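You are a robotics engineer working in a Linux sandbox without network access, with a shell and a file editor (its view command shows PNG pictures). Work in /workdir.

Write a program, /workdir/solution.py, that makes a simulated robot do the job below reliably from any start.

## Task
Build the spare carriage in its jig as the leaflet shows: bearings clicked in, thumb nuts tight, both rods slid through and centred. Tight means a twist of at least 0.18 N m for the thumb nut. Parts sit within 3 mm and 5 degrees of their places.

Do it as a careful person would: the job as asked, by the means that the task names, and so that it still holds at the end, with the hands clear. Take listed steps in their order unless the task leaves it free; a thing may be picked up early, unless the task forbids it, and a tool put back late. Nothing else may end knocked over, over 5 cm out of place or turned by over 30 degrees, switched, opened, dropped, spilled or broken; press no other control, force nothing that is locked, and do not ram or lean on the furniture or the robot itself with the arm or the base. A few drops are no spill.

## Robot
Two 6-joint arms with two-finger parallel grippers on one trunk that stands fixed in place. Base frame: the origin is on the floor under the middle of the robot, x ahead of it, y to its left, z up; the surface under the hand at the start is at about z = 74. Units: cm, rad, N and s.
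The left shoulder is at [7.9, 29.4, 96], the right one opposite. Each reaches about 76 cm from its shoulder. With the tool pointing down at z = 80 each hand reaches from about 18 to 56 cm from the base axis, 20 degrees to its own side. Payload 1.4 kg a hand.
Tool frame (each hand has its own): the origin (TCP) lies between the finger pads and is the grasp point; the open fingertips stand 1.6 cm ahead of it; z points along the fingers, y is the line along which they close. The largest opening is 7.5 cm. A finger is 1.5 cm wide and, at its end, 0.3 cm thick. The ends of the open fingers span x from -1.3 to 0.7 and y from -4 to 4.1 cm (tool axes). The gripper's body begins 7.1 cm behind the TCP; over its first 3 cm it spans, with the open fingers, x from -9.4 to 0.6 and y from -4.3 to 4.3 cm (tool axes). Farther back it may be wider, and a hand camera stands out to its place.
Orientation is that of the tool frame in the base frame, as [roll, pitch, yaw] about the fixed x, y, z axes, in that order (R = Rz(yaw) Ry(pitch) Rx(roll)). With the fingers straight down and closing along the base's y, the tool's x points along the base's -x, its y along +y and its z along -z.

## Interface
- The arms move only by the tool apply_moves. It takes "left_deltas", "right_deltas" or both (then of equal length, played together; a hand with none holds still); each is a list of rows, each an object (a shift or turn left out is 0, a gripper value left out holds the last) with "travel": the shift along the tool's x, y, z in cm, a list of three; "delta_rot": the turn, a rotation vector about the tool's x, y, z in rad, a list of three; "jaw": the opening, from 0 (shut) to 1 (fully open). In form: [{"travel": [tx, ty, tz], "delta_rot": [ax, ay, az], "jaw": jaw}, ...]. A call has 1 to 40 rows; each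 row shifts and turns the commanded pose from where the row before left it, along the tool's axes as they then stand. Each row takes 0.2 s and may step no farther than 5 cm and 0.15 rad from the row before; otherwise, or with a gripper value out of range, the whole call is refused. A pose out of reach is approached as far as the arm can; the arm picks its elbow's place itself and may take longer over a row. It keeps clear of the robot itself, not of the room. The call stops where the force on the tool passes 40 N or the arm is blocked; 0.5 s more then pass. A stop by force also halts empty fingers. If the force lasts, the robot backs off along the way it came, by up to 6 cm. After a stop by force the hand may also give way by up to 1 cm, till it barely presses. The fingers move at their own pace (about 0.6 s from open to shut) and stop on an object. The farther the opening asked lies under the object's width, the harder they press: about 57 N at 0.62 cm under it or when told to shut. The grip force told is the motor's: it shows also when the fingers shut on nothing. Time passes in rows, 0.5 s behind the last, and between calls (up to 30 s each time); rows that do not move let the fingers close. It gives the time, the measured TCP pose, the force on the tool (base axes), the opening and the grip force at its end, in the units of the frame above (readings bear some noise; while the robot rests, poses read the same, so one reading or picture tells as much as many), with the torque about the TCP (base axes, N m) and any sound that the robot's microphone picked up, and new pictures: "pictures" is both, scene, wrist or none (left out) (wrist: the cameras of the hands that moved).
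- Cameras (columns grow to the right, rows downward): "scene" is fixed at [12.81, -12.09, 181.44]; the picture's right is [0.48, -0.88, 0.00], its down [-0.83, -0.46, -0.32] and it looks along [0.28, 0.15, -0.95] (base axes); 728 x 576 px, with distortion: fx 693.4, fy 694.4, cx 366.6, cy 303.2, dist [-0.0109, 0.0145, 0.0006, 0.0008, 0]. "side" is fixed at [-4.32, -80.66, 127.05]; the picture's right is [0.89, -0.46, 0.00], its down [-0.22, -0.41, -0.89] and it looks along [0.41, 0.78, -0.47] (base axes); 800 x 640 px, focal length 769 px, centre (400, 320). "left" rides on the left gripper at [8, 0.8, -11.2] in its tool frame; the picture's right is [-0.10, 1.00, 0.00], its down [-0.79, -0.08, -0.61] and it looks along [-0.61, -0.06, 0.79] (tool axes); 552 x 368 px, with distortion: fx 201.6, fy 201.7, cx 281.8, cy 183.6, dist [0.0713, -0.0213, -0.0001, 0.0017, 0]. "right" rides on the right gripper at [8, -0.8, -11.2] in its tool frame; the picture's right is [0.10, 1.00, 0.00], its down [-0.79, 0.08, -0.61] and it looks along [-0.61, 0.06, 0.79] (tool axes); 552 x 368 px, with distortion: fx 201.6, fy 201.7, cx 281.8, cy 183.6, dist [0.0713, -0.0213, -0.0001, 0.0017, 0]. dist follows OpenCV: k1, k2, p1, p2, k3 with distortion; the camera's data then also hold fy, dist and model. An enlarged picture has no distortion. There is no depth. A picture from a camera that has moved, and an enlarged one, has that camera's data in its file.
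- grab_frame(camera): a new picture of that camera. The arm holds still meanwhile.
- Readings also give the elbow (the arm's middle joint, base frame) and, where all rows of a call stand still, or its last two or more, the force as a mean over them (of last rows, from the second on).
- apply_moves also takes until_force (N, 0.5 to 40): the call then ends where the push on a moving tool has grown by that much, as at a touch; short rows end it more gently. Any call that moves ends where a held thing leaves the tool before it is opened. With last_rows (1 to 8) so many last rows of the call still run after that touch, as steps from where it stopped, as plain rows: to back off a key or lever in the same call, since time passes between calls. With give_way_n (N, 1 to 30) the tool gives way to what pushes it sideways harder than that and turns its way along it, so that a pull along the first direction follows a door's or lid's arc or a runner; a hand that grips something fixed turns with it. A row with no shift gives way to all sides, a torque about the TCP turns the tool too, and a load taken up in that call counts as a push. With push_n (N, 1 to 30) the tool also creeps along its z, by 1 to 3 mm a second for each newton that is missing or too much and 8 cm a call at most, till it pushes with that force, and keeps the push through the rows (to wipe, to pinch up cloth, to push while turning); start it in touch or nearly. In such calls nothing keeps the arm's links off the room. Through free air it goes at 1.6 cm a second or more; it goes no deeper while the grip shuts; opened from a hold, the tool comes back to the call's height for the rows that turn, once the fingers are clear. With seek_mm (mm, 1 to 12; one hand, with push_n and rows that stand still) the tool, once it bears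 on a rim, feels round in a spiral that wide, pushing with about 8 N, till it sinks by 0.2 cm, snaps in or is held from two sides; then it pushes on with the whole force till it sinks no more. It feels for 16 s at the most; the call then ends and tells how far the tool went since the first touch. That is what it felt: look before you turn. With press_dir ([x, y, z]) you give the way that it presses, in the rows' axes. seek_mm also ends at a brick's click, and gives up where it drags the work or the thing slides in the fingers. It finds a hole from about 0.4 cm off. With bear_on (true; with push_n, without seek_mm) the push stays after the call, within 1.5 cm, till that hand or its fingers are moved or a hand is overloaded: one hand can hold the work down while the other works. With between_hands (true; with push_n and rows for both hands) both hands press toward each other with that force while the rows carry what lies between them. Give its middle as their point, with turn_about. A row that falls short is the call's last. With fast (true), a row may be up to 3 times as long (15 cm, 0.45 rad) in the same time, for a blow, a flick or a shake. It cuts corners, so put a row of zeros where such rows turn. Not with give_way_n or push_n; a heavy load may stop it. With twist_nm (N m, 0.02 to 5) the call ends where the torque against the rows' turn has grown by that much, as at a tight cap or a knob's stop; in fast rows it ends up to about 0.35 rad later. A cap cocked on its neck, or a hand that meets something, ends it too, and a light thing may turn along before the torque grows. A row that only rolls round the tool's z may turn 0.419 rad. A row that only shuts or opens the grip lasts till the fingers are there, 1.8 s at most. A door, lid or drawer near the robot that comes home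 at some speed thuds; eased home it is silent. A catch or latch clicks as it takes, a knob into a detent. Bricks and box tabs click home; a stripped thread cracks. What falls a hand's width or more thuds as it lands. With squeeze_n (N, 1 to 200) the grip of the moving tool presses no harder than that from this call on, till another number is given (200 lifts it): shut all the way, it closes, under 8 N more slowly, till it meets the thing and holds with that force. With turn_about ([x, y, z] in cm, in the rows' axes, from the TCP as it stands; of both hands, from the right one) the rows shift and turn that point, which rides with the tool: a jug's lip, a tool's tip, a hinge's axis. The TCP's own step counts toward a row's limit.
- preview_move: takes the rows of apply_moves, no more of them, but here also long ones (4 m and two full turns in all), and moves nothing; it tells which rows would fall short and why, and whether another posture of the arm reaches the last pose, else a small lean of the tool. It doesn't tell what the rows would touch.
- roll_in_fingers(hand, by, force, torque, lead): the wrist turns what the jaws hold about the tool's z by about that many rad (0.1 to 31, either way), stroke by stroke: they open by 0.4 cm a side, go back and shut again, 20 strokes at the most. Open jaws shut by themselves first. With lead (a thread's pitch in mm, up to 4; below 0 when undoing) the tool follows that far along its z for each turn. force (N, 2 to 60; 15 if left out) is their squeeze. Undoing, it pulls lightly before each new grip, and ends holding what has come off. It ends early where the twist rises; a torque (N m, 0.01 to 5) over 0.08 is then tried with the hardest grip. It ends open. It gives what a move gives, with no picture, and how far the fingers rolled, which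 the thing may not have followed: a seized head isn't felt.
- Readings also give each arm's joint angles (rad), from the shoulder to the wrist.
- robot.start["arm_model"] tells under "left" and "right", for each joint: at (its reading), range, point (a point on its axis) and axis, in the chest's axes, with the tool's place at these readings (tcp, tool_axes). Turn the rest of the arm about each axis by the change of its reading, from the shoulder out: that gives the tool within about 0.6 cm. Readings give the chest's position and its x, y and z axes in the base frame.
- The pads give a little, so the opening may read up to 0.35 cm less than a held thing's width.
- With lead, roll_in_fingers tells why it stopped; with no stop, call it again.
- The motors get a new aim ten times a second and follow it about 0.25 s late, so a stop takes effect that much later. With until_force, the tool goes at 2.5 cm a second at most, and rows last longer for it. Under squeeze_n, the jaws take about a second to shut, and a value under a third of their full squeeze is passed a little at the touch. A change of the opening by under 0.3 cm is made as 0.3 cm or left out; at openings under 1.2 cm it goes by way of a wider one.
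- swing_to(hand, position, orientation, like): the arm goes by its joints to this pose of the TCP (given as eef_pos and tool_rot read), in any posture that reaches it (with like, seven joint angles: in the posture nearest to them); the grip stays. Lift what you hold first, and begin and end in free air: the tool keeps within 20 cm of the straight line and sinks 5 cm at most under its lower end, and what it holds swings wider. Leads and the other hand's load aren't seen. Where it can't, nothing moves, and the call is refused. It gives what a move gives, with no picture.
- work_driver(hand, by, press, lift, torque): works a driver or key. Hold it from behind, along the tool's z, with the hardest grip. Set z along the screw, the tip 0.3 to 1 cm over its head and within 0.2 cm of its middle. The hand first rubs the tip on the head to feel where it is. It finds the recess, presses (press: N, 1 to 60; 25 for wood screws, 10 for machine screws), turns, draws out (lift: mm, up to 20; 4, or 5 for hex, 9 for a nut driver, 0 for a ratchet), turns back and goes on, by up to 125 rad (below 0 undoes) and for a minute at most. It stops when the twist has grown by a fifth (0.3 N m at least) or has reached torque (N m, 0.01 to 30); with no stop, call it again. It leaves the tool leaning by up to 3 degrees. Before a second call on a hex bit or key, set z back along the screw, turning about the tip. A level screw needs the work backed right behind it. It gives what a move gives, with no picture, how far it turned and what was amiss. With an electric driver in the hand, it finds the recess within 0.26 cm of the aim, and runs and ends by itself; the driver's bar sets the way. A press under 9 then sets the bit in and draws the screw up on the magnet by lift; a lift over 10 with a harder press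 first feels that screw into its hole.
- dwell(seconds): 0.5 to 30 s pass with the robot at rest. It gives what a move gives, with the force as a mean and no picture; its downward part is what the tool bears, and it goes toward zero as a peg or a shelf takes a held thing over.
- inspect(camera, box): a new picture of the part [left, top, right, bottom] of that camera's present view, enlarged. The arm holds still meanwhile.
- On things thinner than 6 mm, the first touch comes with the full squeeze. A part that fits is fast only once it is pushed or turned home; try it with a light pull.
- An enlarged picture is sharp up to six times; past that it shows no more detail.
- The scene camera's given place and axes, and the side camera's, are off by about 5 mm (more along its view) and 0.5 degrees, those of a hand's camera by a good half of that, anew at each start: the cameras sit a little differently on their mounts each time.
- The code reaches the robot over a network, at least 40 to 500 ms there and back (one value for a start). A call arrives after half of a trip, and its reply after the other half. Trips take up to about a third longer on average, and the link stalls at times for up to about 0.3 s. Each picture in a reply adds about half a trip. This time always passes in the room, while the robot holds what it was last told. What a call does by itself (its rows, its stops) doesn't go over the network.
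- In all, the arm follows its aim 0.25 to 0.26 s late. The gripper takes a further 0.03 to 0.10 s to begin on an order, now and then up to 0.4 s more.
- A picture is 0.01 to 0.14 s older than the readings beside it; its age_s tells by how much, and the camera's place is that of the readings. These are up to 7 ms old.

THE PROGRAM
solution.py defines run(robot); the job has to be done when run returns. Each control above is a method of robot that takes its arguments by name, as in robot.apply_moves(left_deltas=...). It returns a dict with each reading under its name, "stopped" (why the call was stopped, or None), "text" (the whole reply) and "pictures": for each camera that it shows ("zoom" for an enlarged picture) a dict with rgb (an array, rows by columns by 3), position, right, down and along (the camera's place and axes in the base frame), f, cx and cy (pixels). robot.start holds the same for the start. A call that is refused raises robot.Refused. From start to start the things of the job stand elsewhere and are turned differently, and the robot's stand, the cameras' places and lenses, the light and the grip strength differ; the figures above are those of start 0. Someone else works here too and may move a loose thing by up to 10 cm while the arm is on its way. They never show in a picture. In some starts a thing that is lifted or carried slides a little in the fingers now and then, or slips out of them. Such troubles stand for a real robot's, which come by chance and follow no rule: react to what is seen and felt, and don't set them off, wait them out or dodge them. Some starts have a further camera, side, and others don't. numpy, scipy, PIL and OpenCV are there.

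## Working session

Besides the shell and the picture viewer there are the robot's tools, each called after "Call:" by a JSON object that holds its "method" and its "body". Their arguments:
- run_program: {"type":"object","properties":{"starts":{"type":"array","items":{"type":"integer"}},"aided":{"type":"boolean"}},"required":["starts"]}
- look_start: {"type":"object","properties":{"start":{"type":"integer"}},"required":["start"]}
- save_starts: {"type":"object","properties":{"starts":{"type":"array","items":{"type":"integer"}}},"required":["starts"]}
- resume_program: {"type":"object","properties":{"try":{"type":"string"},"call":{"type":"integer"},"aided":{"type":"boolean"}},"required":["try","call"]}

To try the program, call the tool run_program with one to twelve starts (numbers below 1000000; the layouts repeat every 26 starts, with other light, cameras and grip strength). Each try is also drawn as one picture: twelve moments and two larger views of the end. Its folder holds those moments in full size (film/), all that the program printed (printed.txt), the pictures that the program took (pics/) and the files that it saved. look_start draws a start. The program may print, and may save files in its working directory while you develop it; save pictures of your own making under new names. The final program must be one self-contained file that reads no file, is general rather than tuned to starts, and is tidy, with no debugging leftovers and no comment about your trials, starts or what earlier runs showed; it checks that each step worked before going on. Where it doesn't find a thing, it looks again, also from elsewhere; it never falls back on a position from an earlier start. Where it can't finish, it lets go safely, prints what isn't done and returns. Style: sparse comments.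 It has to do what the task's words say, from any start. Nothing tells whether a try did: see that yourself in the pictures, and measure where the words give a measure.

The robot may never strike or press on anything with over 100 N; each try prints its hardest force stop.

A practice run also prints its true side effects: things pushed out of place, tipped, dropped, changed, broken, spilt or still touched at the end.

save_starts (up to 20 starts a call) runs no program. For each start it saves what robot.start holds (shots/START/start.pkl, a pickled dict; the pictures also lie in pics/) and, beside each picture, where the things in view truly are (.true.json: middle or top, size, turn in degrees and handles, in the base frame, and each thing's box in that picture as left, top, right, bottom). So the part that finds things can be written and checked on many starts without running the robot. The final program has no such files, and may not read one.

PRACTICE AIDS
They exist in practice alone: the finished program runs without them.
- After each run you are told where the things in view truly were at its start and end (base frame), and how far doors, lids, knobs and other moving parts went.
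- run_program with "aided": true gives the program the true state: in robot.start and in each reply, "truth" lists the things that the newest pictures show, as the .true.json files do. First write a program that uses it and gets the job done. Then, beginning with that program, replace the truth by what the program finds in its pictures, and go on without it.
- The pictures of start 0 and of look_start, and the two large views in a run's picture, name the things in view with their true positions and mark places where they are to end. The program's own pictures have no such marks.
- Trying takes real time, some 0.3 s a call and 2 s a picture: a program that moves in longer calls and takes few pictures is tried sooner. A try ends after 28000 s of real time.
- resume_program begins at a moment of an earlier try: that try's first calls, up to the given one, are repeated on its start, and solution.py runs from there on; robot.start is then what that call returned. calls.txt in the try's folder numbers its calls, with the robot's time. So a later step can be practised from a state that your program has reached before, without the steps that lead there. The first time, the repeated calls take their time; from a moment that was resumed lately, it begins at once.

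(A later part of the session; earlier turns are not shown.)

Call:
{"method": "run_program", "body": {"starts": [5201,5214,5225,5209,5210,5211,5203,5205,5222,5200,5206,5219]}}

```text
start 5201: the program ran to its end; ended at 1579 s after 1003 calls; force stops 0; side effects: none; picture: runs/023_start5201/film.png
truly, at the start (base frame, cm): belt idler middle [62.5, -1.8, 74.7], turned -18.0 degrees; belt idler middle [42.7, 12.9, 74.7], turned -90.0 degrees; belt idler middle [48.9, 18.5, 74.7], turned 154.0 degrees; belt idler middle [38.2, 0.8, 74.7], turned -109.0 degrees; spacer middle [71.2, 21.7, 75.0], turned -76.0 degrees; spacer middle [58.6, 10.5, 75.8], turned -173.0 degrees; guide rod middle [52.4, -43.3, 76.0], turned -65.0 degrees; guide rod middle [56.3, -41.5, 76.0], turned -65.0 degrees; cover plate middle [46.7, 2.1, 75.6], turned -98.0 degrees; linear bearing middle [48.2, 14.5, 74.7], turned -102.0 degrees; linear bearing middle [46.3, -18.4, 74.7], turned 33.0 degrees; linear bearing middle [40.3, 7.3, 74.7], turned 30.0 degrees; linear bearing middle [39.0, -8.3, 74.7], turned -14.0 degrees; thumb nut middle [66.7, 17.1, 75.4], turned 22.0 degrees; thumb nut middle [72.2, 14.1, 74.6], turned -16.0 degrees; plate rest middle [46.7, 2.1, 74.7], turned -98.0 degrees
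truly, at the end (base frame, cm): belt idler middle [59.6, -13.3, 77.3], turned -40.0 degrees; belt idler middle [56.9, -13.3, 77.3], turned -113.0 degrees; belt idler middle [57.0, -16.7, 77.3], turned 136.0 degrees; belt idler middle [59.6, -16.7, 77.3], turned -159.0 degrees; spacer middle [58.3, -19.8, 77.3], turned -142.0 degrees; spacer middle [58.3, -10.2, 77.3], turned 166.0 degrees; guide rod middle [54.0, -15.1, 77.3], turned 90.0 degrees; guide rod middle [62.5, -15.0, 77.3], turned 90.0 degrees; cover plate middle [58.2, -15.0, 78.5], turned -90.0 degrees; linear bearing middle [54.0, -18.6, 77.4], turned -89.0 degrees; linear bearing middle [62.5, -11.4, 77.4], turned 90.0 degrees; linear bearing middle [54.1, -11.4, 77.4], turned -89.0 degrees; linear bearing middle [62.4, -18.6, 77.4], turned -90.0 degrees; thumb nut middle [58.3, -10.2, 79.4], turned -27.0 degrees; thumb nut middle [57.3, -14.5, 79.4], turned -76.0 degrees; rod rest middle [54.2, -42.4, 75.0], turned -66.0 degrees
STUCK no nut could be found at 1332 s
done at 1579 s

start 5214: the program ran to its end; ended at 1537 s after 1017 calls; force stops 0; side effects: none; picture: runs/023_start5214/film.png
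truly, at the start (base frame, cm): belt idler middle [64.5, 1.5, 74.7], turned 91.0 degrees; belt idler middle [55.6, 11.6, 75.5], turned 174.0 degrees; belt idler middle [50.6, 3.2, 74.7], turned 153.0 degrees; belt idler middle [50.9, 9.5, 74.7], turned -66.0 degrees; spacer middle [54.1, 32.6, 75.0], turned -148.0 degrees; spacer middle [67.3, 24.1, 75.8], turned -37.0 degrees; guide rod middle [45.3, -37.1, 76.0], turned -62.0 degrees; guide rod middle [49.2, -35.1, 76.0], turned -62.0 degrees; cover plate middle [44.2, 7.0, 75.6], turned -90.0 degrees; linear bearing middle [40.5, 17.7, 74.7], turned -93.0 degrees; linear bearing middle [45.9, 16.7, 74.7], turned -20.0 degrees; linear bearing middle [71.3, 26.5, 74.7], turned 134.0 degrees; linear bearing middle [41.6, -9.3, 74.7], turned 134.0 degrees; thumb nut middle [65.9, 6.5, 75.4], turned -135.0 degrees; thumb nut middle [78.6, 15.3, 74.6], turned 83.0 degrees; plate rest middle [44.2, 7.0, 74.7], turned -90.0 degrees
truly, at the end (base frame, cm): belt idler middle [59.5, -8.3, 77.3], turned 105.0 degrees; belt idler middle [56.9, -8.2, 77.3], turned 156.0 degrees; belt idler middle [59.4, -11.7, 77.3], turned 159.0 degrees; belt idler middle [59.5, -11.6, 78.7], turned -113.0 degrees; spacer middle [54.1, 32.6, 75.0], turned -148.0 degrees; spacer middle [67.3, 24.1, 75.8], turned -37.0 degrees; guide rod middle [45.3, -37.1, 76.0], turned -62.0 degrees; guide rod middle [49.2, -35.1, 76.0], turned -62.0 degrees; cover plate middle [44.2, 7.0, 75.6], turned -90.0 degrees; linear bearing middle [59.1, -13.8, 77.1], turned -81.0 degrees; linear bearing middle [45.9, 16.7, 74.7], turned -20.0 degrees; linear bearing middle [62.3, -13.6, 77.4], turned 90.0 degrees; linear bearing middle [62.4, -6.4, 77.4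], turned 90.0 degrees; thumb nut middle [65.9, 6.5, 75.4], turned -135.0 degrees; thumb nut middle [78.6, 15.3, 74.6], turned 83.0 degrees; rod rest middle [47.3, -36.1, 75.0], turned -62.0 degrees
STUCK no bearing could be fetched at 667 s
STUCK no bearing could be found at 1013 s
STUCK no idler could be found at 1536 s
<run_path>.Stuck: no idler could be found at 1536 s

start 5225: the program ran to its end; ended at 1617 s after 990 calls; force stops 0; side effects: none; picture: runs/023_start5225/film.png
truly, at the start (base frame, cm): belt idler middle [60.1, 25.4, 75.5], turned 40.0 degrees; belt idler middle [57.4, 37.1, 74.8], turned -179.0 degrees; belt idler middle [41.6, -12.9, 74.7], turned 166.0 degrees; belt idler middle [72.1, 41.1, 74.7], turned -63.0 degrees; spacer middle [36.1, -3.7, 75.0], turned 13.0 degrees; spacer middle [42.6, 31.8, 75.0], turned 60.0 degrees; guide rod middle [48.1, -27.2, 76.0], turned -126.0 degrees; guide rod middle [51.7, -29.8, 76.0], turned -126.0 degrees; cover plate middle [38.4, 22.6, 75.6], turned -89.0 degrees; linear bearing middle [65.2, 21.4, 74.7], turned -153.0 degrees; linear bearing middle [33.5, 11.7, 74.7], turned -31.0 degrees; linear bearing middle [32.3, 17.8, 74.7], turned 137.0 degrees; linear bearing middle [42.5, -1.6, 74.7], turned 159.0 degrees; thumb nut middle [40.3, 11.1, 74.6], turned 86.0 degrees; thumb nut middle [56.7, 12.7, 74.6], turned -102.0 degrees; carriage base middle [53.2, 0.0, 77.8], turned -90.0 degrees
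truly, at the end (base frame, cm): belt idler middle [54.6, -1.7, 77.3], turned 8.0 degrees; belt idler middle [52.0, 1.7, 77.3], turned -35.0 degrees; belt idler middle [54.6, 1.7, 77.3], turned 173.0 degrees; belt idler middle [52.0, -1.7, 77.3], turned -73.0 degrees; spacer middle [53.3, 4.9, 77.3], turned 52.0 degrees; spacer middle [53.2, -4.7, 77.3], turned 52.0 degrees; guide rod middle [57.4, -0.1, 77.3], turned -90.0 degrees; guide rod middle [49.0, 0.0, 77.3], turned -90.0 degrees; cover plate middle [53.2, 0.1, 78.5], turned -90.0 degrees; linear bearing middle [57.4, -3.6, 77.4], turned -90.0 degrees; linear bearing middle [49.1, 3.7, 77.4], turned 89.0 degrees; linear bearing middle [49.0, -3.5, 77.4], turned 91.0 degrees; linear bearing middle [57.5, 3.6, 77.4], turned -91.0 degrees; thumb nut middle [53.2, -4.8, 79.4], turned 58.0 degrees; thumb nut middle [53.3, 4.8, 79.4], turned -97.0 degrees; plate rest middle [38.4, 22.6, 74.7], turned -88.0 degrees
done at 1617 s

start 5209: the program ran to its end; ended at 2853 s after 1876 calls; force stops 0; side effects: pc base was pushed out of place; picture: runs/023_start5209/film.png
truly, at the start (base frame, cm): belt idler middle [43.6, 27.3, 74.7], turned 22.0 degrees; belt idler middle [42.0, -5.0, 74.7], turned -129.0 degrees; belt idler middle [37.8, -0.9, 74.7], turned -147.0 degrees; belt idler middle [46.4, -4.0, 74.7], turned -38.0 degrees; spacer middle [37.1, 12.4, 75.0], turned 160.0 degrees; spacer middle [40.1, 3.7, 75.0], turned 68.0 degrees; guide rod middle [42.8, -18.6, 76.0], turned -85.0 degrees; guide rod middle [47.2, -18.2, 76.0], turned -85.0 degrees; cover plate middle [44.0, 15.5, 75.6], turned -77.0 degrees; linear bearing middle [75.8, 38.2, 74.7], turned 137.0 degrees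; linear bearing middle [56.5, 11.0, 75.2], turned -95.0 degrees; linear bearing middle [54.7, 27.0, 75.5], turned 123.0 degrees; linear bearing middle [52.1, 42.3, 74.7], turned 167.0 degrees; thumb nut middle [70.9, 28.7, 74.6], turned -25.0 degrees; thumb nut middle [68.5, 10.8, 74.6], turned -110.0 degrees; plate rest middle [44.0, 15.5, 74.7], turned -77.0 degrees
truly, at the end (base frame, cm): belt idler middle [57.2, 3.2, 77.6], turned 52.0 degrees; belt idler middle [59.2, 4.9, 77.7], turned -82.0 degrees; belt idler middle [55.0, 5.7, 77.7], turned -98.0 degrees; belt idler middle [57.0, 7.4, 77.8], turned 6.0 degrees; spacer middle [60.3, 1.7, 77.5], turned 167.0 degrees; spacer middle [53.9, 9.0, 77.9], turned 119.0 degrees; guide rod middle [63.4, -6.5, 76.3], turned -90.0 degrees; guide rod middle [65.1, 2.2, 77.5], turned -52.0 degrees; cover plate middle [57.1, 5.2, 78.9], turned -49.0 degrees; linear bearing middle [51.6, 5.3, 77.8], turned -49.0 degrees; linear bearing middle [56.5, 11.0, 75.2], turned -95.0 degrees; linear bearing middle [57.9, 10.8, 78.0], turned 132.0 degrees; linear bearing middle [62.6, 5.4, 77.8], turned 128.0 degrees; thumb nut middle [53.9, 8.8, 80.0], turned -58.0 degrees; thumb nut middle [60.3, 1.6, 79.7], turned 177.0 degrees; rod rest middle [45.1, -18.4, 75.0], turned -85.0 degrees
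STUCK no bearing could be found at 1055 s
STUCK no rod could be found at 2701 s
STUCK no rod could be found at 2852 s
<run_path>.Stuck: no rod could be found at 2852 s

start 5210: the program ran to its end; ended at 2256 s after 1420 calls; force stops 1, the hardest at 40 N; side effects: pc base was pushed out of place; picture: runs/023_start5210/film.png
truly, at the start (base frame, cm): belt idler middle [48.8, 21.0, 74.7], turned 176.0 degrees; belt idler middle [50.0, 37.1, 74.7], turned 92.0 degrees; belt idler middle [79.0, 31.5, 74.7], turned -163.0 degrees; belt idler middle [45.0, -5.6, 74.7], turned 63.0 degrees; spacer middle [42.0, 6.5, 75.0], turned -45.0 degrees; spacer middle [70.0, 13.9, 75.0], turned 104.0 degrees; guide rod middle [46.7, -22.7, 76.0], turned -83.0 degrees; guide rod middle [51.0, -22.2, 76.0], turned -83.0 degrees; cover plate middle [41.9, 22.9, 75.6], turned -96.0 degrees; linear bearing middle [49.4, 28.5, 74.7], turned 52.0 degrees; linear bearing middle [72.2, 27.2, 74.7], turned -49.0 degrees; linear bearing middle [56.2, 23.2, 75.8], turned -26.0 degrees; linear bearing middle [40.8, -3.8, 74.7], turned 150.0 degrees; thumb nut middle [46.0, 36.0, 74.6], turned 84.0 degrees; thumb nut middle [44.8, 11.0, 74.6], turned -129.0 degrees; rod rest middle [48.8, -22.5, 75.0], turned -83.0 degrees
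truly, at the end (base frame, cm): belt idler middle [60.0, 13.6, 77.7], turned 162.0 degrees; belt idler middle [57.4, 13.7, 77.7], turned 57.0 degrees; belt idler middle [57.3, 10.3, 77.7], turned -149.0 degrees; belt idler middle [59.9, 10.2, 77.7], turned 88.0 degrees; spacer middle [58.4, 7.2, 77.7], turned -38.0 degrees; spacer middle [58.7, 16.8, 77.7], turned 98.0 degrees; guide rod middle [54.0, -1.8, 76.4], turned -92.0 degrees; guide rod middle [62.8, 13.4, 77.8], turned -92.0 degrees; cover plate middle [58.6, 12.0, 79.0], turned -91.0 degrees; linear bearing middle [54.5, 15.6, 77.8], turned 88.0 degrees; linear bearing middle [54.3, 8.4, 77.8], turned -92.0 degrees; linear bearing middle [62.9, 15.4, 77.8], turned 87.0 degrees; linear bearing middle [62.7, 8.2, 77.8], turned 89.0 degrees; thumb nut middle [58.5, 7.1, 79.9], turned -42.0 degrees; thumb nut middle [58.7, 16.7, 79.9], turned -137.0 degrees; plate rest middle [41.9, 22.9, 74.7], turned -96.0 degrees
STUCK a rod could not be centred at 1977 s
STUCK a rod could not be centred at 2245 s
done at 2256 s

start 5211: the program ran to its end; ended at 2095 s after 1394 calls; force stops 0; side effects: none; picture: runs/023_start5211/film.png
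truly, at the start (base frame, cm): belt idler middle [59.9, 11.1, 75.5], turned -57.0 degrees; belt idler middle [52.3, 6.0, 74.7], turned 118.0 degrees; belt idler middle [78.6, 22.3, 74.7], turned -93.0 degrees; belt idler middle [42.8, -1.5, 74.7], turned -95.0 degrees; spacer middle [44.9, 2.7, 75.0], turned -47.0 degrees; spacer middle [70.2, 4.2, 75.0], turned -81.0 degrees; guide rod middle [41.3, -28.7, 76.0], turned -77.0 degrees; guide rod middle [45.6, -27.7, 76.0], turned -77.0 degrees; cover plate middle [41.3, 13.6, 75.6], turned -86.0 degrees; linear bearing middle [70.3, 9.5, 74.7], turned 45.0 degrees; linear bearing middle [55.1, 14.8, 75.5], turned -56.0 degrees; linear bearing middle [54.2, 37.2, 74.7], turned 161.0 degrees; linear bearing middle [45.4, -14.4, 74.7], turned -141.0 degrees; thumb nut middle [47.5, 22.3, 74.6], turned 77.0 degrees; thumb nut middle [46.4, 31.3, 74.6], turned 38.0 degrees; plate rest middle [41.3, 13.6, 74.7], turned -86.0 degrees
truly, at the end (base frame, cm): belt idler middle [56.9, -3.3, 77.3], turned -59.0 degrees; belt idler middle [59.5, -3.3, 77.3], turned 93.0 degrees; belt idler middle [57.0, -6.7, 77.3], turned -98.0 degrees; belt idler middle [59.5, -6.7, 77.3], turned -119.0 degrees; spacer middle [58.2, -9.8, 77.3], turned -73.0 degrees; spacer middle [58.2, -0.2, 77.3], turned -104.0 degrees; guide rod middle [61.6, -17.9, 75.8], turned 95.0 degrees; guide rod middle [62.7, -15.7, 76.2], turned 92.0 degrees; cover plate middle [58.2, -4.9, 78.5], turned -89.0 degrees; linear bearing middle [62.4, -1.3, 77.4], turned 90.0 degrees; linear bearing middle [54.0, -1.4, 77.4], turned -90.0 degrees; linear bearing middle [54.1, -8.6, 77.4], turned 90.0 degrees; linear bearing middle [62.5, -8.3, 77.6], turned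 -88.0 degrees; thumb nut middle [58.2, -0.2, 79.4], turned 120.0 degrees; thumb nut middle [58.3, -9.8, 79.4], turned -33.0 degrees; rod rest middle [43.5, -28.2, 75.0], turned -77.0 degrees
STUCK no cover could be found at 860 s
STUCK a bearing has come out of its clip at 1914 s
STUCK no rod could be found at 2094 s
<run_path>.Stuck: no rod could be found at 2094 s

start 5203: the program ran to its end; ended at 1659 s after 1012 calls; force stops 1, the hardest at 40 N; side effects: none; picture: runs/023_start5203/film.png
truly, at the start (base frame, cm): belt idler middle [36.1, 29.4, 74.7], turned 98.0 degrees; belt idler middle [44.3, 8.9, 74.7], turned 162.0 degrees; belt idler middle [36.4, 16.7, 74.7], turned -147.0 degrees; belt idler middle [36.4, -15.1, 74.7], turned 174.0 degrees; spacer middle [48.3, 35.6, 75.0], turned -178.0 degrees; spacer middle [61.8, 7.5, 75.0], turned 131.0 degrees; guide rod middle [45.8, -25.1, 76.0], turned -124.0 degrees; guide rod middle [49.4, -27.6, 76.0], turned -124.0 degrees; cover plate middle [36.5, 4.1, 75.6], turned -105.0 degrees; linear bearing middle [68.0, 19.7, 74.7], turned -95.0 degrees; linear bearing middle [66.3, 0.0, 74.7], turned 131.0 degrees; linear bearing middle [62.2, 38.0, 74.7], turned 16.0 degrees; linear bearing middle [55.7, 6.9, 74.7], turned 1.0 degrees; thumb nut middle [41.9, 26.0, 74.6], turned 134.0 degrees; thumb nut middle [55.1, 22.4, 75.4], turned -31.0 degrees; plate rest middle [36.5, 4.1, 74.7], turned -105.0 degrees
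truly, at the end (base frame, cm): belt idler middle [51.9, -6.7, 77.3], turned 79.0 degrees; belt idler middle [54.5, -3.3, 77.3], turned 146.0 degrees; belt idler middle [51.9, -3.3, 77.3], turned -144.0 degrees; belt idler middle [54.5, -6.7, 77.3], turned 170.0 degrees; spacer middle [53.2, -9.7, 77.3], turned 130.0 degrees; spacer middle [53.3, -0.1, 77.3], turned 112.0 degrees; guide rod middle [57.4, -5.0, 77.3], turned -90.0 degrees; guide rod middle [49.0, -5.1, 77.4], turned -90.0 degrees; cover plate middle [53.2, -4.9, 78.5], turned -89.0 degrees; linear bearing middle [49.0, -1.4, 77.4], turned -92.0 degrees; linear bearing middle [57.5, -8.5, 77.4], turned 90.0 degrees; linear bearing middle [49.1, -8.6, 77.4], turned 90.0 degrees; linear bearing middle [57.4, -1.3, 77.4], turned 90.0 degrees; thumb nut middle [53.3, -9.8, 79.4], turned 92.0 degrees; thumb nut middle [53.2, -0.2, 79.4], turned -66.0 degrees; rod rest middle [47.5, -26.2, 75.0], turned -123.0 degrees
done at 1659 s

start 5205: the program ran to its end; ended at 2125 s after 1034 calls; force stops 1, the hardest at 40 N; side effects: none; picture: runs/023_start5205/film.png
truly, at the start (base frame, cm): belt idler middle [50.9, 5.8, 75.5], turned 129.0 degrees; belt idler middle [36.7, -17.5, 74.7], turned 39.0 degrees; belt idler middle [61.2, 2.1, 74.7], turned 95.0 degrees; belt idler middle [43.1, 18.6, 74.7], turned 83.0 degrees; spacer middle [65.7, 3.3, 75.0], turned 79.0 degrees; spacer middle [36.3, 19.9, 75.0], turned 61.0 degrees; guide rod middle [46.7, -31.7, 76.0], turned -69.0 degrees; guide rod middle [50.8, -30.1, 76.0], turned -69.0 degrees; cover plate middle [40.2, 6.3, 75.6], turned -95.0 degrees; linear bearing middle [45.8, 2.0, 74.7], turned 100.0 degrees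; linear bearing middle [32.2, 16.7, 74.7], turned 44.0 degrees; linear bearing middle [63.0, -7.3, 74.7], turned 170.0 degrees; linear bearing middle [36.4, -4.6, 74.7], turned -132.0 degrees; thumb nut middle [62.8, -2.0, 74.6], turned 165.0 degrees; thumb nut middle [61.3, 20.4, 75.2], turned -22.0 degrees; rod rest middle [48.8, -30.9, 75.0], turned -69.0 degrees
truly, at the end (base frame, cm): belt idler middle [54.6, -11.6, 77.3], turned 123.0 degrees; belt idler middle [52.0, -8.3, 77.3], turned 27.0 degrees; belt idler middle [54.6, -8.3, 77.3], turned 102.0 degrees; belt idler middle [52.0, -11.6, 77.3], turned 45.0 degrees; spacer middle [53.2, -5.1, 77.3], turned 53.0 degrees; spacer middle [53.2, -14.7, 77.3], turned 23.0 degrees; guide rod middle [49.1, -10.2, 77.3], turned 91.0 degrees; guide rod middle [57.4, -9.9, 77.3], turned 90.0 degrees; cover plate middle [53.2, -9.9, 78.5], turned -90.0 degrees; linear bearing middle [57.5, -6.4, 77.4], turned 89.0 degrees; linear bearing middle [49.1, -6.4, 77.4], turned 90.0 degrees; linear bearing middle [63.0, -7.3, 74.7], turned 170.0 degrees; linear bearing middle [57.4, -13.6, 77.4], turned -90.0 degrees; thumb nut middle [53.3, -5.2, 79.4], turned -162.0 degrees; thumb nut middle [53.2, -14.8, 79.4], turned -14.0 degrees; rod rest middle [48.7, -30.9, 75.0], turned -68.0 degrees
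STUCK no bearing could be found at 690 s
done at 2125 s

start 5222: the program ran to its end; ended at 1875 s after 911 calls; force stops 0; side effects: none; picture: runs/023_start5222/film.png
truly, at the start (base frame, cm): belt idler middle [45.2, 41.0, 74.7], turned -174.0 degrees; belt idler middle [50.9, 35.3, 75.5], turned 41.0 degrees; belt idler middle [39.6, 31.6, 74.7], turned 37.0 degrees; belt idler middle [33.7, 6.8, 74.7], turned -103.0 degrees; spacer middle [54.8, 44.7, 75.0], turned -93.0 degrees; spacer middle [55.2, 22.9, 75.8], turned 33.0 degrees; guide rod middle [37.4, -19.4, 76.0], turned -94.0 degrees; guide rod middle [41.7, -19.7, 76.0], turned -94.0 degrees; cover plate middle [37.8, 19.6, 75.6], turned -90.0 degrees; linear bearing middle [43.5, 14.5, 74.7], turned 73.0 degrees; linear bearing middle [70.6, 23.2, 74.7], turned -76.0 degrees; linear bearing middle [46.8, 30.7, 74.7], turned -166.0 degrees; linear bearing middle [70.3, 30.8, 74.7], turned -127.0 degrees; thumb nut middle [77.4, 22.5, 74.6], turned 54.0 degrees; thumb nut middle [33.5, 33.8, 74.6], turned 135.0 degrees; rod rest middle [39.6, -19.6, 75.0], turned -94.0 degrees
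truly, at the end (base frame, cm): belt idler middle [51.9, 3.3, 77.3], turned 149.0 degrees; belt idler middle [51.9, 6.7, 77.3], turned 29.0 degrees; belt idler middle [54.5, 3.3, 77.3], turned -1.0 degrees; belt idler middle [54.5, 6.7, 77.3], turned -90.0 degrees; spacer middle [53.2, 0.1, 77.3], turned 173.0 degrees; spacer middle [53.3, 9.8, 77.3], turned 25.0 degrees; guide rod middle [49.0, 5.1, 77.3], turned -90.0 degrees; guide rod middle [57.4, 4.9, 77.3], turned -90.0 degrees; cover plate middle [53.2, 5.0, 78.5], turned -90.0 degrees; linear bearing middle [57.4, 8.6, 77.4], turned 90.0 degrees; linear bearing middle [57.4, 1.4, 77.4], turned -90.0 degrees; linear bearing middle [49.0, 8.6, 77.4], turned 90.0 degrees; linear bearing middle [49.0, 1.4, 77.4], turned -90.0 degrees; thumb nut middle [53.2, 9.8, 79.4], turned 6.0 degrees; thumb nut middle [53.2, 0.2, 79.4], turned 80.0 degrees; plate rest middle [37.8, 19.6, 74.7], turned -90.0 degrees
done at 1875 s

start 5200: the program ran to its end; ended at 1752 s after 958 calls; force stops 0; side effects: none; picture: runs/023_start5200/film.png
truly, at the start (base frame, cm): belt idler middle [59.3, 20.2, 74.7], turned -139.0 degrees; belt idler middle [37.8, 21.5, 74.7], turned -111.0 degrees; belt idler middle [56.9, 30.8, 74.7], turned -175.0 degrees; belt idler middle [27.3, 9.9, 74.7], turned -167.0 degrees; spacer middle [62.5, 12.4, 75.0], turned 130.0 degrees; spacer middle [58.0, -12.4, 75.0], turned -106.0 degrees; guide rod middle [35.5, -33.2, 76.0], turned -74.0 degrees; guide rod middle [39.8, -32.0, 76.0], turned -74.0 degrees; cover plate middle [36.6, 0.0, 75.6], turned -102.0 degrees; linear bearing middle [41.6, 30.7, 74.7], turned 147.0 degrees; linear bearing middle [29.8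, -4.2, 74.7], turned -97.0 degrees; linear bearing middle [35.4, -14.5, 74.7], turned 53.0 degrees; linear bearing middle [43.7, 1.2, 74.7], turned 151.0 degrees; thumb nut middle [30.2, 26.4, 74.6], turned 30.0 degrees; thumb nut middle [66.7, 19.2, 74.6], turned -27.0 degrees; plate rest middle [36.6, 0.0, 74.7], turned -102.0 degrees
truly, at the end (base frame, cm): belt idler middle [49.6, -11.7, 77.3], turned -172.0 degrees; belt idler middle [47.0, -8.2, 77.3], turned -126.0 degrees; belt idler middle [47.0, -11.6, 77.3], turned 169.0 degrees; belt idler middle [49.6, -8.2, 77.3], turned 56.0 degrees; spacer middle [48.3, -14.7, 77.3], turned 114.0 degrees; spacer middle [48.2, -5.2, 77.3], turned -95.0 degrees; guide rod middle [44.0, -10.0, 77.3], turned 90.0 degrees; guide rod middle [52.4, -10.1, 77.3], turned 90.0 degrees; cover plate middle [48.2, -10.0, 78.5], turned -89.0 degrees; linear bearing middle [44.0, -13.6, 77.4], turned 90.0 degrees; linear bearing middle [44.0, -6.4, 77.4], turned -89.0 degrees; linear bearing middle [52.4, -13.5, 77.4], turned 90.0 degrees; linear bearing middle [52.4, -6.3, 77.4], turned 90.0 degrees; thumb nut middle [48.2, -14.8, 79.4], turned -34.0 degrees; thumb nut middle [48.2, -5.2, 79.4], turned -70.0 degrees; rod rest middle [37.6, -32.6, 75.0], turned -74.0 degrees
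done at 1751 s

start 5206: the program ran to its end; ended at 1832 s after 1132 calls; force stops 0; side effects: none; picture: runs/023_start5206/film.png
truly, at the start (base frame, cm): belt idler middle [71.6, 18.3, 74.7], turned 16.0 degrees; belt idler middle [33.6, 31.1, 74.7], turned 72.0 degrees; belt idler middle [42.6, 18.9, 74.7], turned -176.0 degrees; belt idler middle [48.9, 11.7, 74.7], turned 86.0 degrees; spacer middle [64.9, 29.6, 75.0], turned -108.0 degrees; spacer middle [35.0, 9.4, 75.0], turned 66.0 degrees; guide rod middle [49.1, -22.1, 76.0], turned -94.0 degrees; guide rod middle [53.5, -22.4, 76.0], turned -94.0 degrees; cover plate middle [36.5, 19.9, 75.6], turned -87.0 degrees; linear bearing middle [42.6, 26.1, 74.7], turned 111.0 degrees; linear bearing middle [36.8, 4.7, 74.7], turned -72.0 degrees; linear bearing middle [65.6, 16.4, 74.7], turned -175.0 degrees; linear bearing middle [34.9, -4.1, 74.7], turned -139.0 degrees; thumb nut middle [62.8, 10.5, 74.6], turned -112.0 degrees; thumb nut middle [39.5, 38.2, 74.6], turned -107.0 degrees; plate rest middle [36.5, 19.9, 74.7], turned -87.0 degrees
truly, at the end (base frame, cm): belt idler middle [52.0, 4.4, 77.7], turned -11.0 degrees; belt idler middle [51.9, 1.0, 77.5], turned 41.0 degrees; belt idler middle [54.5, 0.9, 77.5], turned 170.0 degrees; belt idler middle [54.6, 4.3, 77.7], turned 63.0 degrees; spacer middle [53.1, -2.1, 77.4], turned -157.0 degrees; spacer middle [53.4, 7.4, 77.8], turned 96.0 degrees; guide rod middle [48.9, -3.7, 77.3], turned -91.0 degrees; guide rod middle [57.5, 2.6, 77.6], turned -91.0 degrees; cover plate middle [53.2, 2.7, 78.8], turned -91.0 degrees; linear bearing middle [49.2, 6.3, 78.0], turned 89.0 degrees; linear bearing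 middle [57.5, 6.2, 77.8], turned -91.0 degrees; linear bearing middle [49.0, -0.8, 77.5], turned 89.0 degrees; linear bearing middle [57.4, -1.0, 77.5], turned 89.0 degrees; thumb nut middle [53.2, -2.2, 79.5], turned -136.0 degrees; thumb nut middle [53.4, 7.4, 79.9], turned -65.0 degrees; plate rest middle [36.5, 19.9, 74.7], turned -87.0 degrees
STUCK a bearing has come out of its clip at 1822 s
done at 1832 s

start 5219: the program ran to its end; ended at 1836 s after 996 calls; force stops 2, the hardest at 64 N; side effects: none; picture: runs/023_start5219/film.png
truly, at the start (base frame, cm): belt idler middle [69.4, 29.1, 74.7], turned -88.0 degrees; belt idler middle [55.2, 44.3, 74.7], turned 115.0 degrees; belt idler middle [27.2, 38.0, 74.7], turned 138.0 degrees; belt idler middle [37.1, 18.4, 74.7], turned 169.0 degrees; spacer middle [43.6, 31.7, 75.8], turned 167.0 degrees; spacer middle [37.4, 27.4, 75.0], turned 20.0 degrees; guide rod middle [36.7, -11.8, 76.0], turned -124.0 degrees; guide rod middle [40.3, -14.3, 76.0], turned -124.0 degrees; cover plate middle [29.7, 22.8, 75.6], turned -83.0 degrees; linear bearing middle [57.1, 26.5, 75.5], turned 155.0 degrees; linear bearing middle [58.1, 48.6, 74.7], turned 98.0 degrees; linear bearing middle [33.2, 0.3, 74.7], turned 12.0 degrees; linear bearing middle [33.3, 6.4, 74.7], turned 148.0 degrees; thumb nut middle [38.3, 41.2, 74.6], turned 133.0 degrees; thumb nut middle [51.9, 16.5, 74.6], turned 106.0 degrees; plate rest middle [29.7, 22.8, 74.7], turned -83.0 degrees
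truly, at the end (base frame, cm): belt idler middle [49.5, 3.3, 77.3], turned -89.0 degrees; belt idler middle [46.9, 3.3, 77.3], turned 109.0 degrees; belt idler middle [47.0, 6.7, 77.3], turned 109.0 degrees; belt idler middle [49.5, 6.7, 77.3], turned 73.0 degrees; spacer middle [48.2, 0.2, 77.3], turned 121.0 degrees; spacer middle [48.2, 9.8, 77.3], turned 72.0 degrees; guide rod middle [44.1, 4.8, 77.3], turned -90.0 degrees; guide rod middle [52.4, 4.9, 77.3], turned -90.0 degrees; cover plate middle [48.2, 5.1, 78.5], turned -90.0 degrees; linear bearing middle [57.0, 26.7, 75.5], turned 155.0 degrees; linear bearing middle [44.1, 8.7, 77.4], turned 90.0 degrees; linear bearing middle [52.4, 1.4, 77.4], turned 90.0 degrees; linear bearing middle [52.5, 8.6, 77.4], turned -90.0 degrees; thumb nut middle [48.2, 0.2, 79.4], turned 52.0 degrees; thumb nut middle [48.3, 9.8, 79.4], turned 145.0 degrees; plate rest middle [29.7, 22.8, 74.7], turned -83.0 degrees
STUCK no bearing could be found at 665 s
done at 1836 s
```

```bash
cd /workdir && cp -r src src_v23 && cat tools/lg.sh && for r in runs/023_*; do echo $r $(tail -2 $r/log.txt | tr '\n' ' '); done
```

```text
#!/bin/bash
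# lg.sh RUN t0 t1 : the log without clutter
grep -v "travel\|  seen \|part \|text [a-z]* stops so far: [0-9]*$" runs/$1*/log.txt | awk -v a=${2:-0} -v b=${3:-99999} '$1>=a && $1<=b' | cut -c1-${4:-170}
runs/023_start5200 1745 c957 travel right [ 26. -48. 98.] rise 0 least 3.07 1751 c958 CPU 103.16
runs/023_start5201 1574 c1002 travel right [ 26. -48. 98.] rise 0 least 3.71 1579 c1003 CPU 86.73
runs/023_start5203 1653 c1011 travel right [ 26. -48. 98.] rise 0 least 3.09 1659 c1012 CPU 74.07
runs/023_start5205 2117 c1033 travel right [ 26. -48. 98.] rise 0 least 3.18 2125 c1034 CPU 111.21
runs/023_start5206 1832 c1132 CHECKPOINT end call 1132 1832 c1132 CPU 112.48
runs/023_start5209 2852 c1876 CPU 181.26
runs/023_start5210 2256 c1420 CHECKPOINT end call 1420 2256 c1420 CPU 94.27
runs/023_start5211 2094 c1394 CPU 119.89
runs/023_start5214 1536 c1017 CPU 152.90
runs/023_start5219 1828 c995 travel right [ 26. -48. 98.] rise 0 least 3.04 1836 c996 CPU 104.58
runs/023_start5222 1866 c910 travel left [26. 48. 98.] rise 0 least 3.23 1875 c911 CPU 81.98
runs/023_start5225 1611 c989 travel right [ 26. -48. 98.] rise 0 least 3.25 1617 c990 CPU 80.23
```

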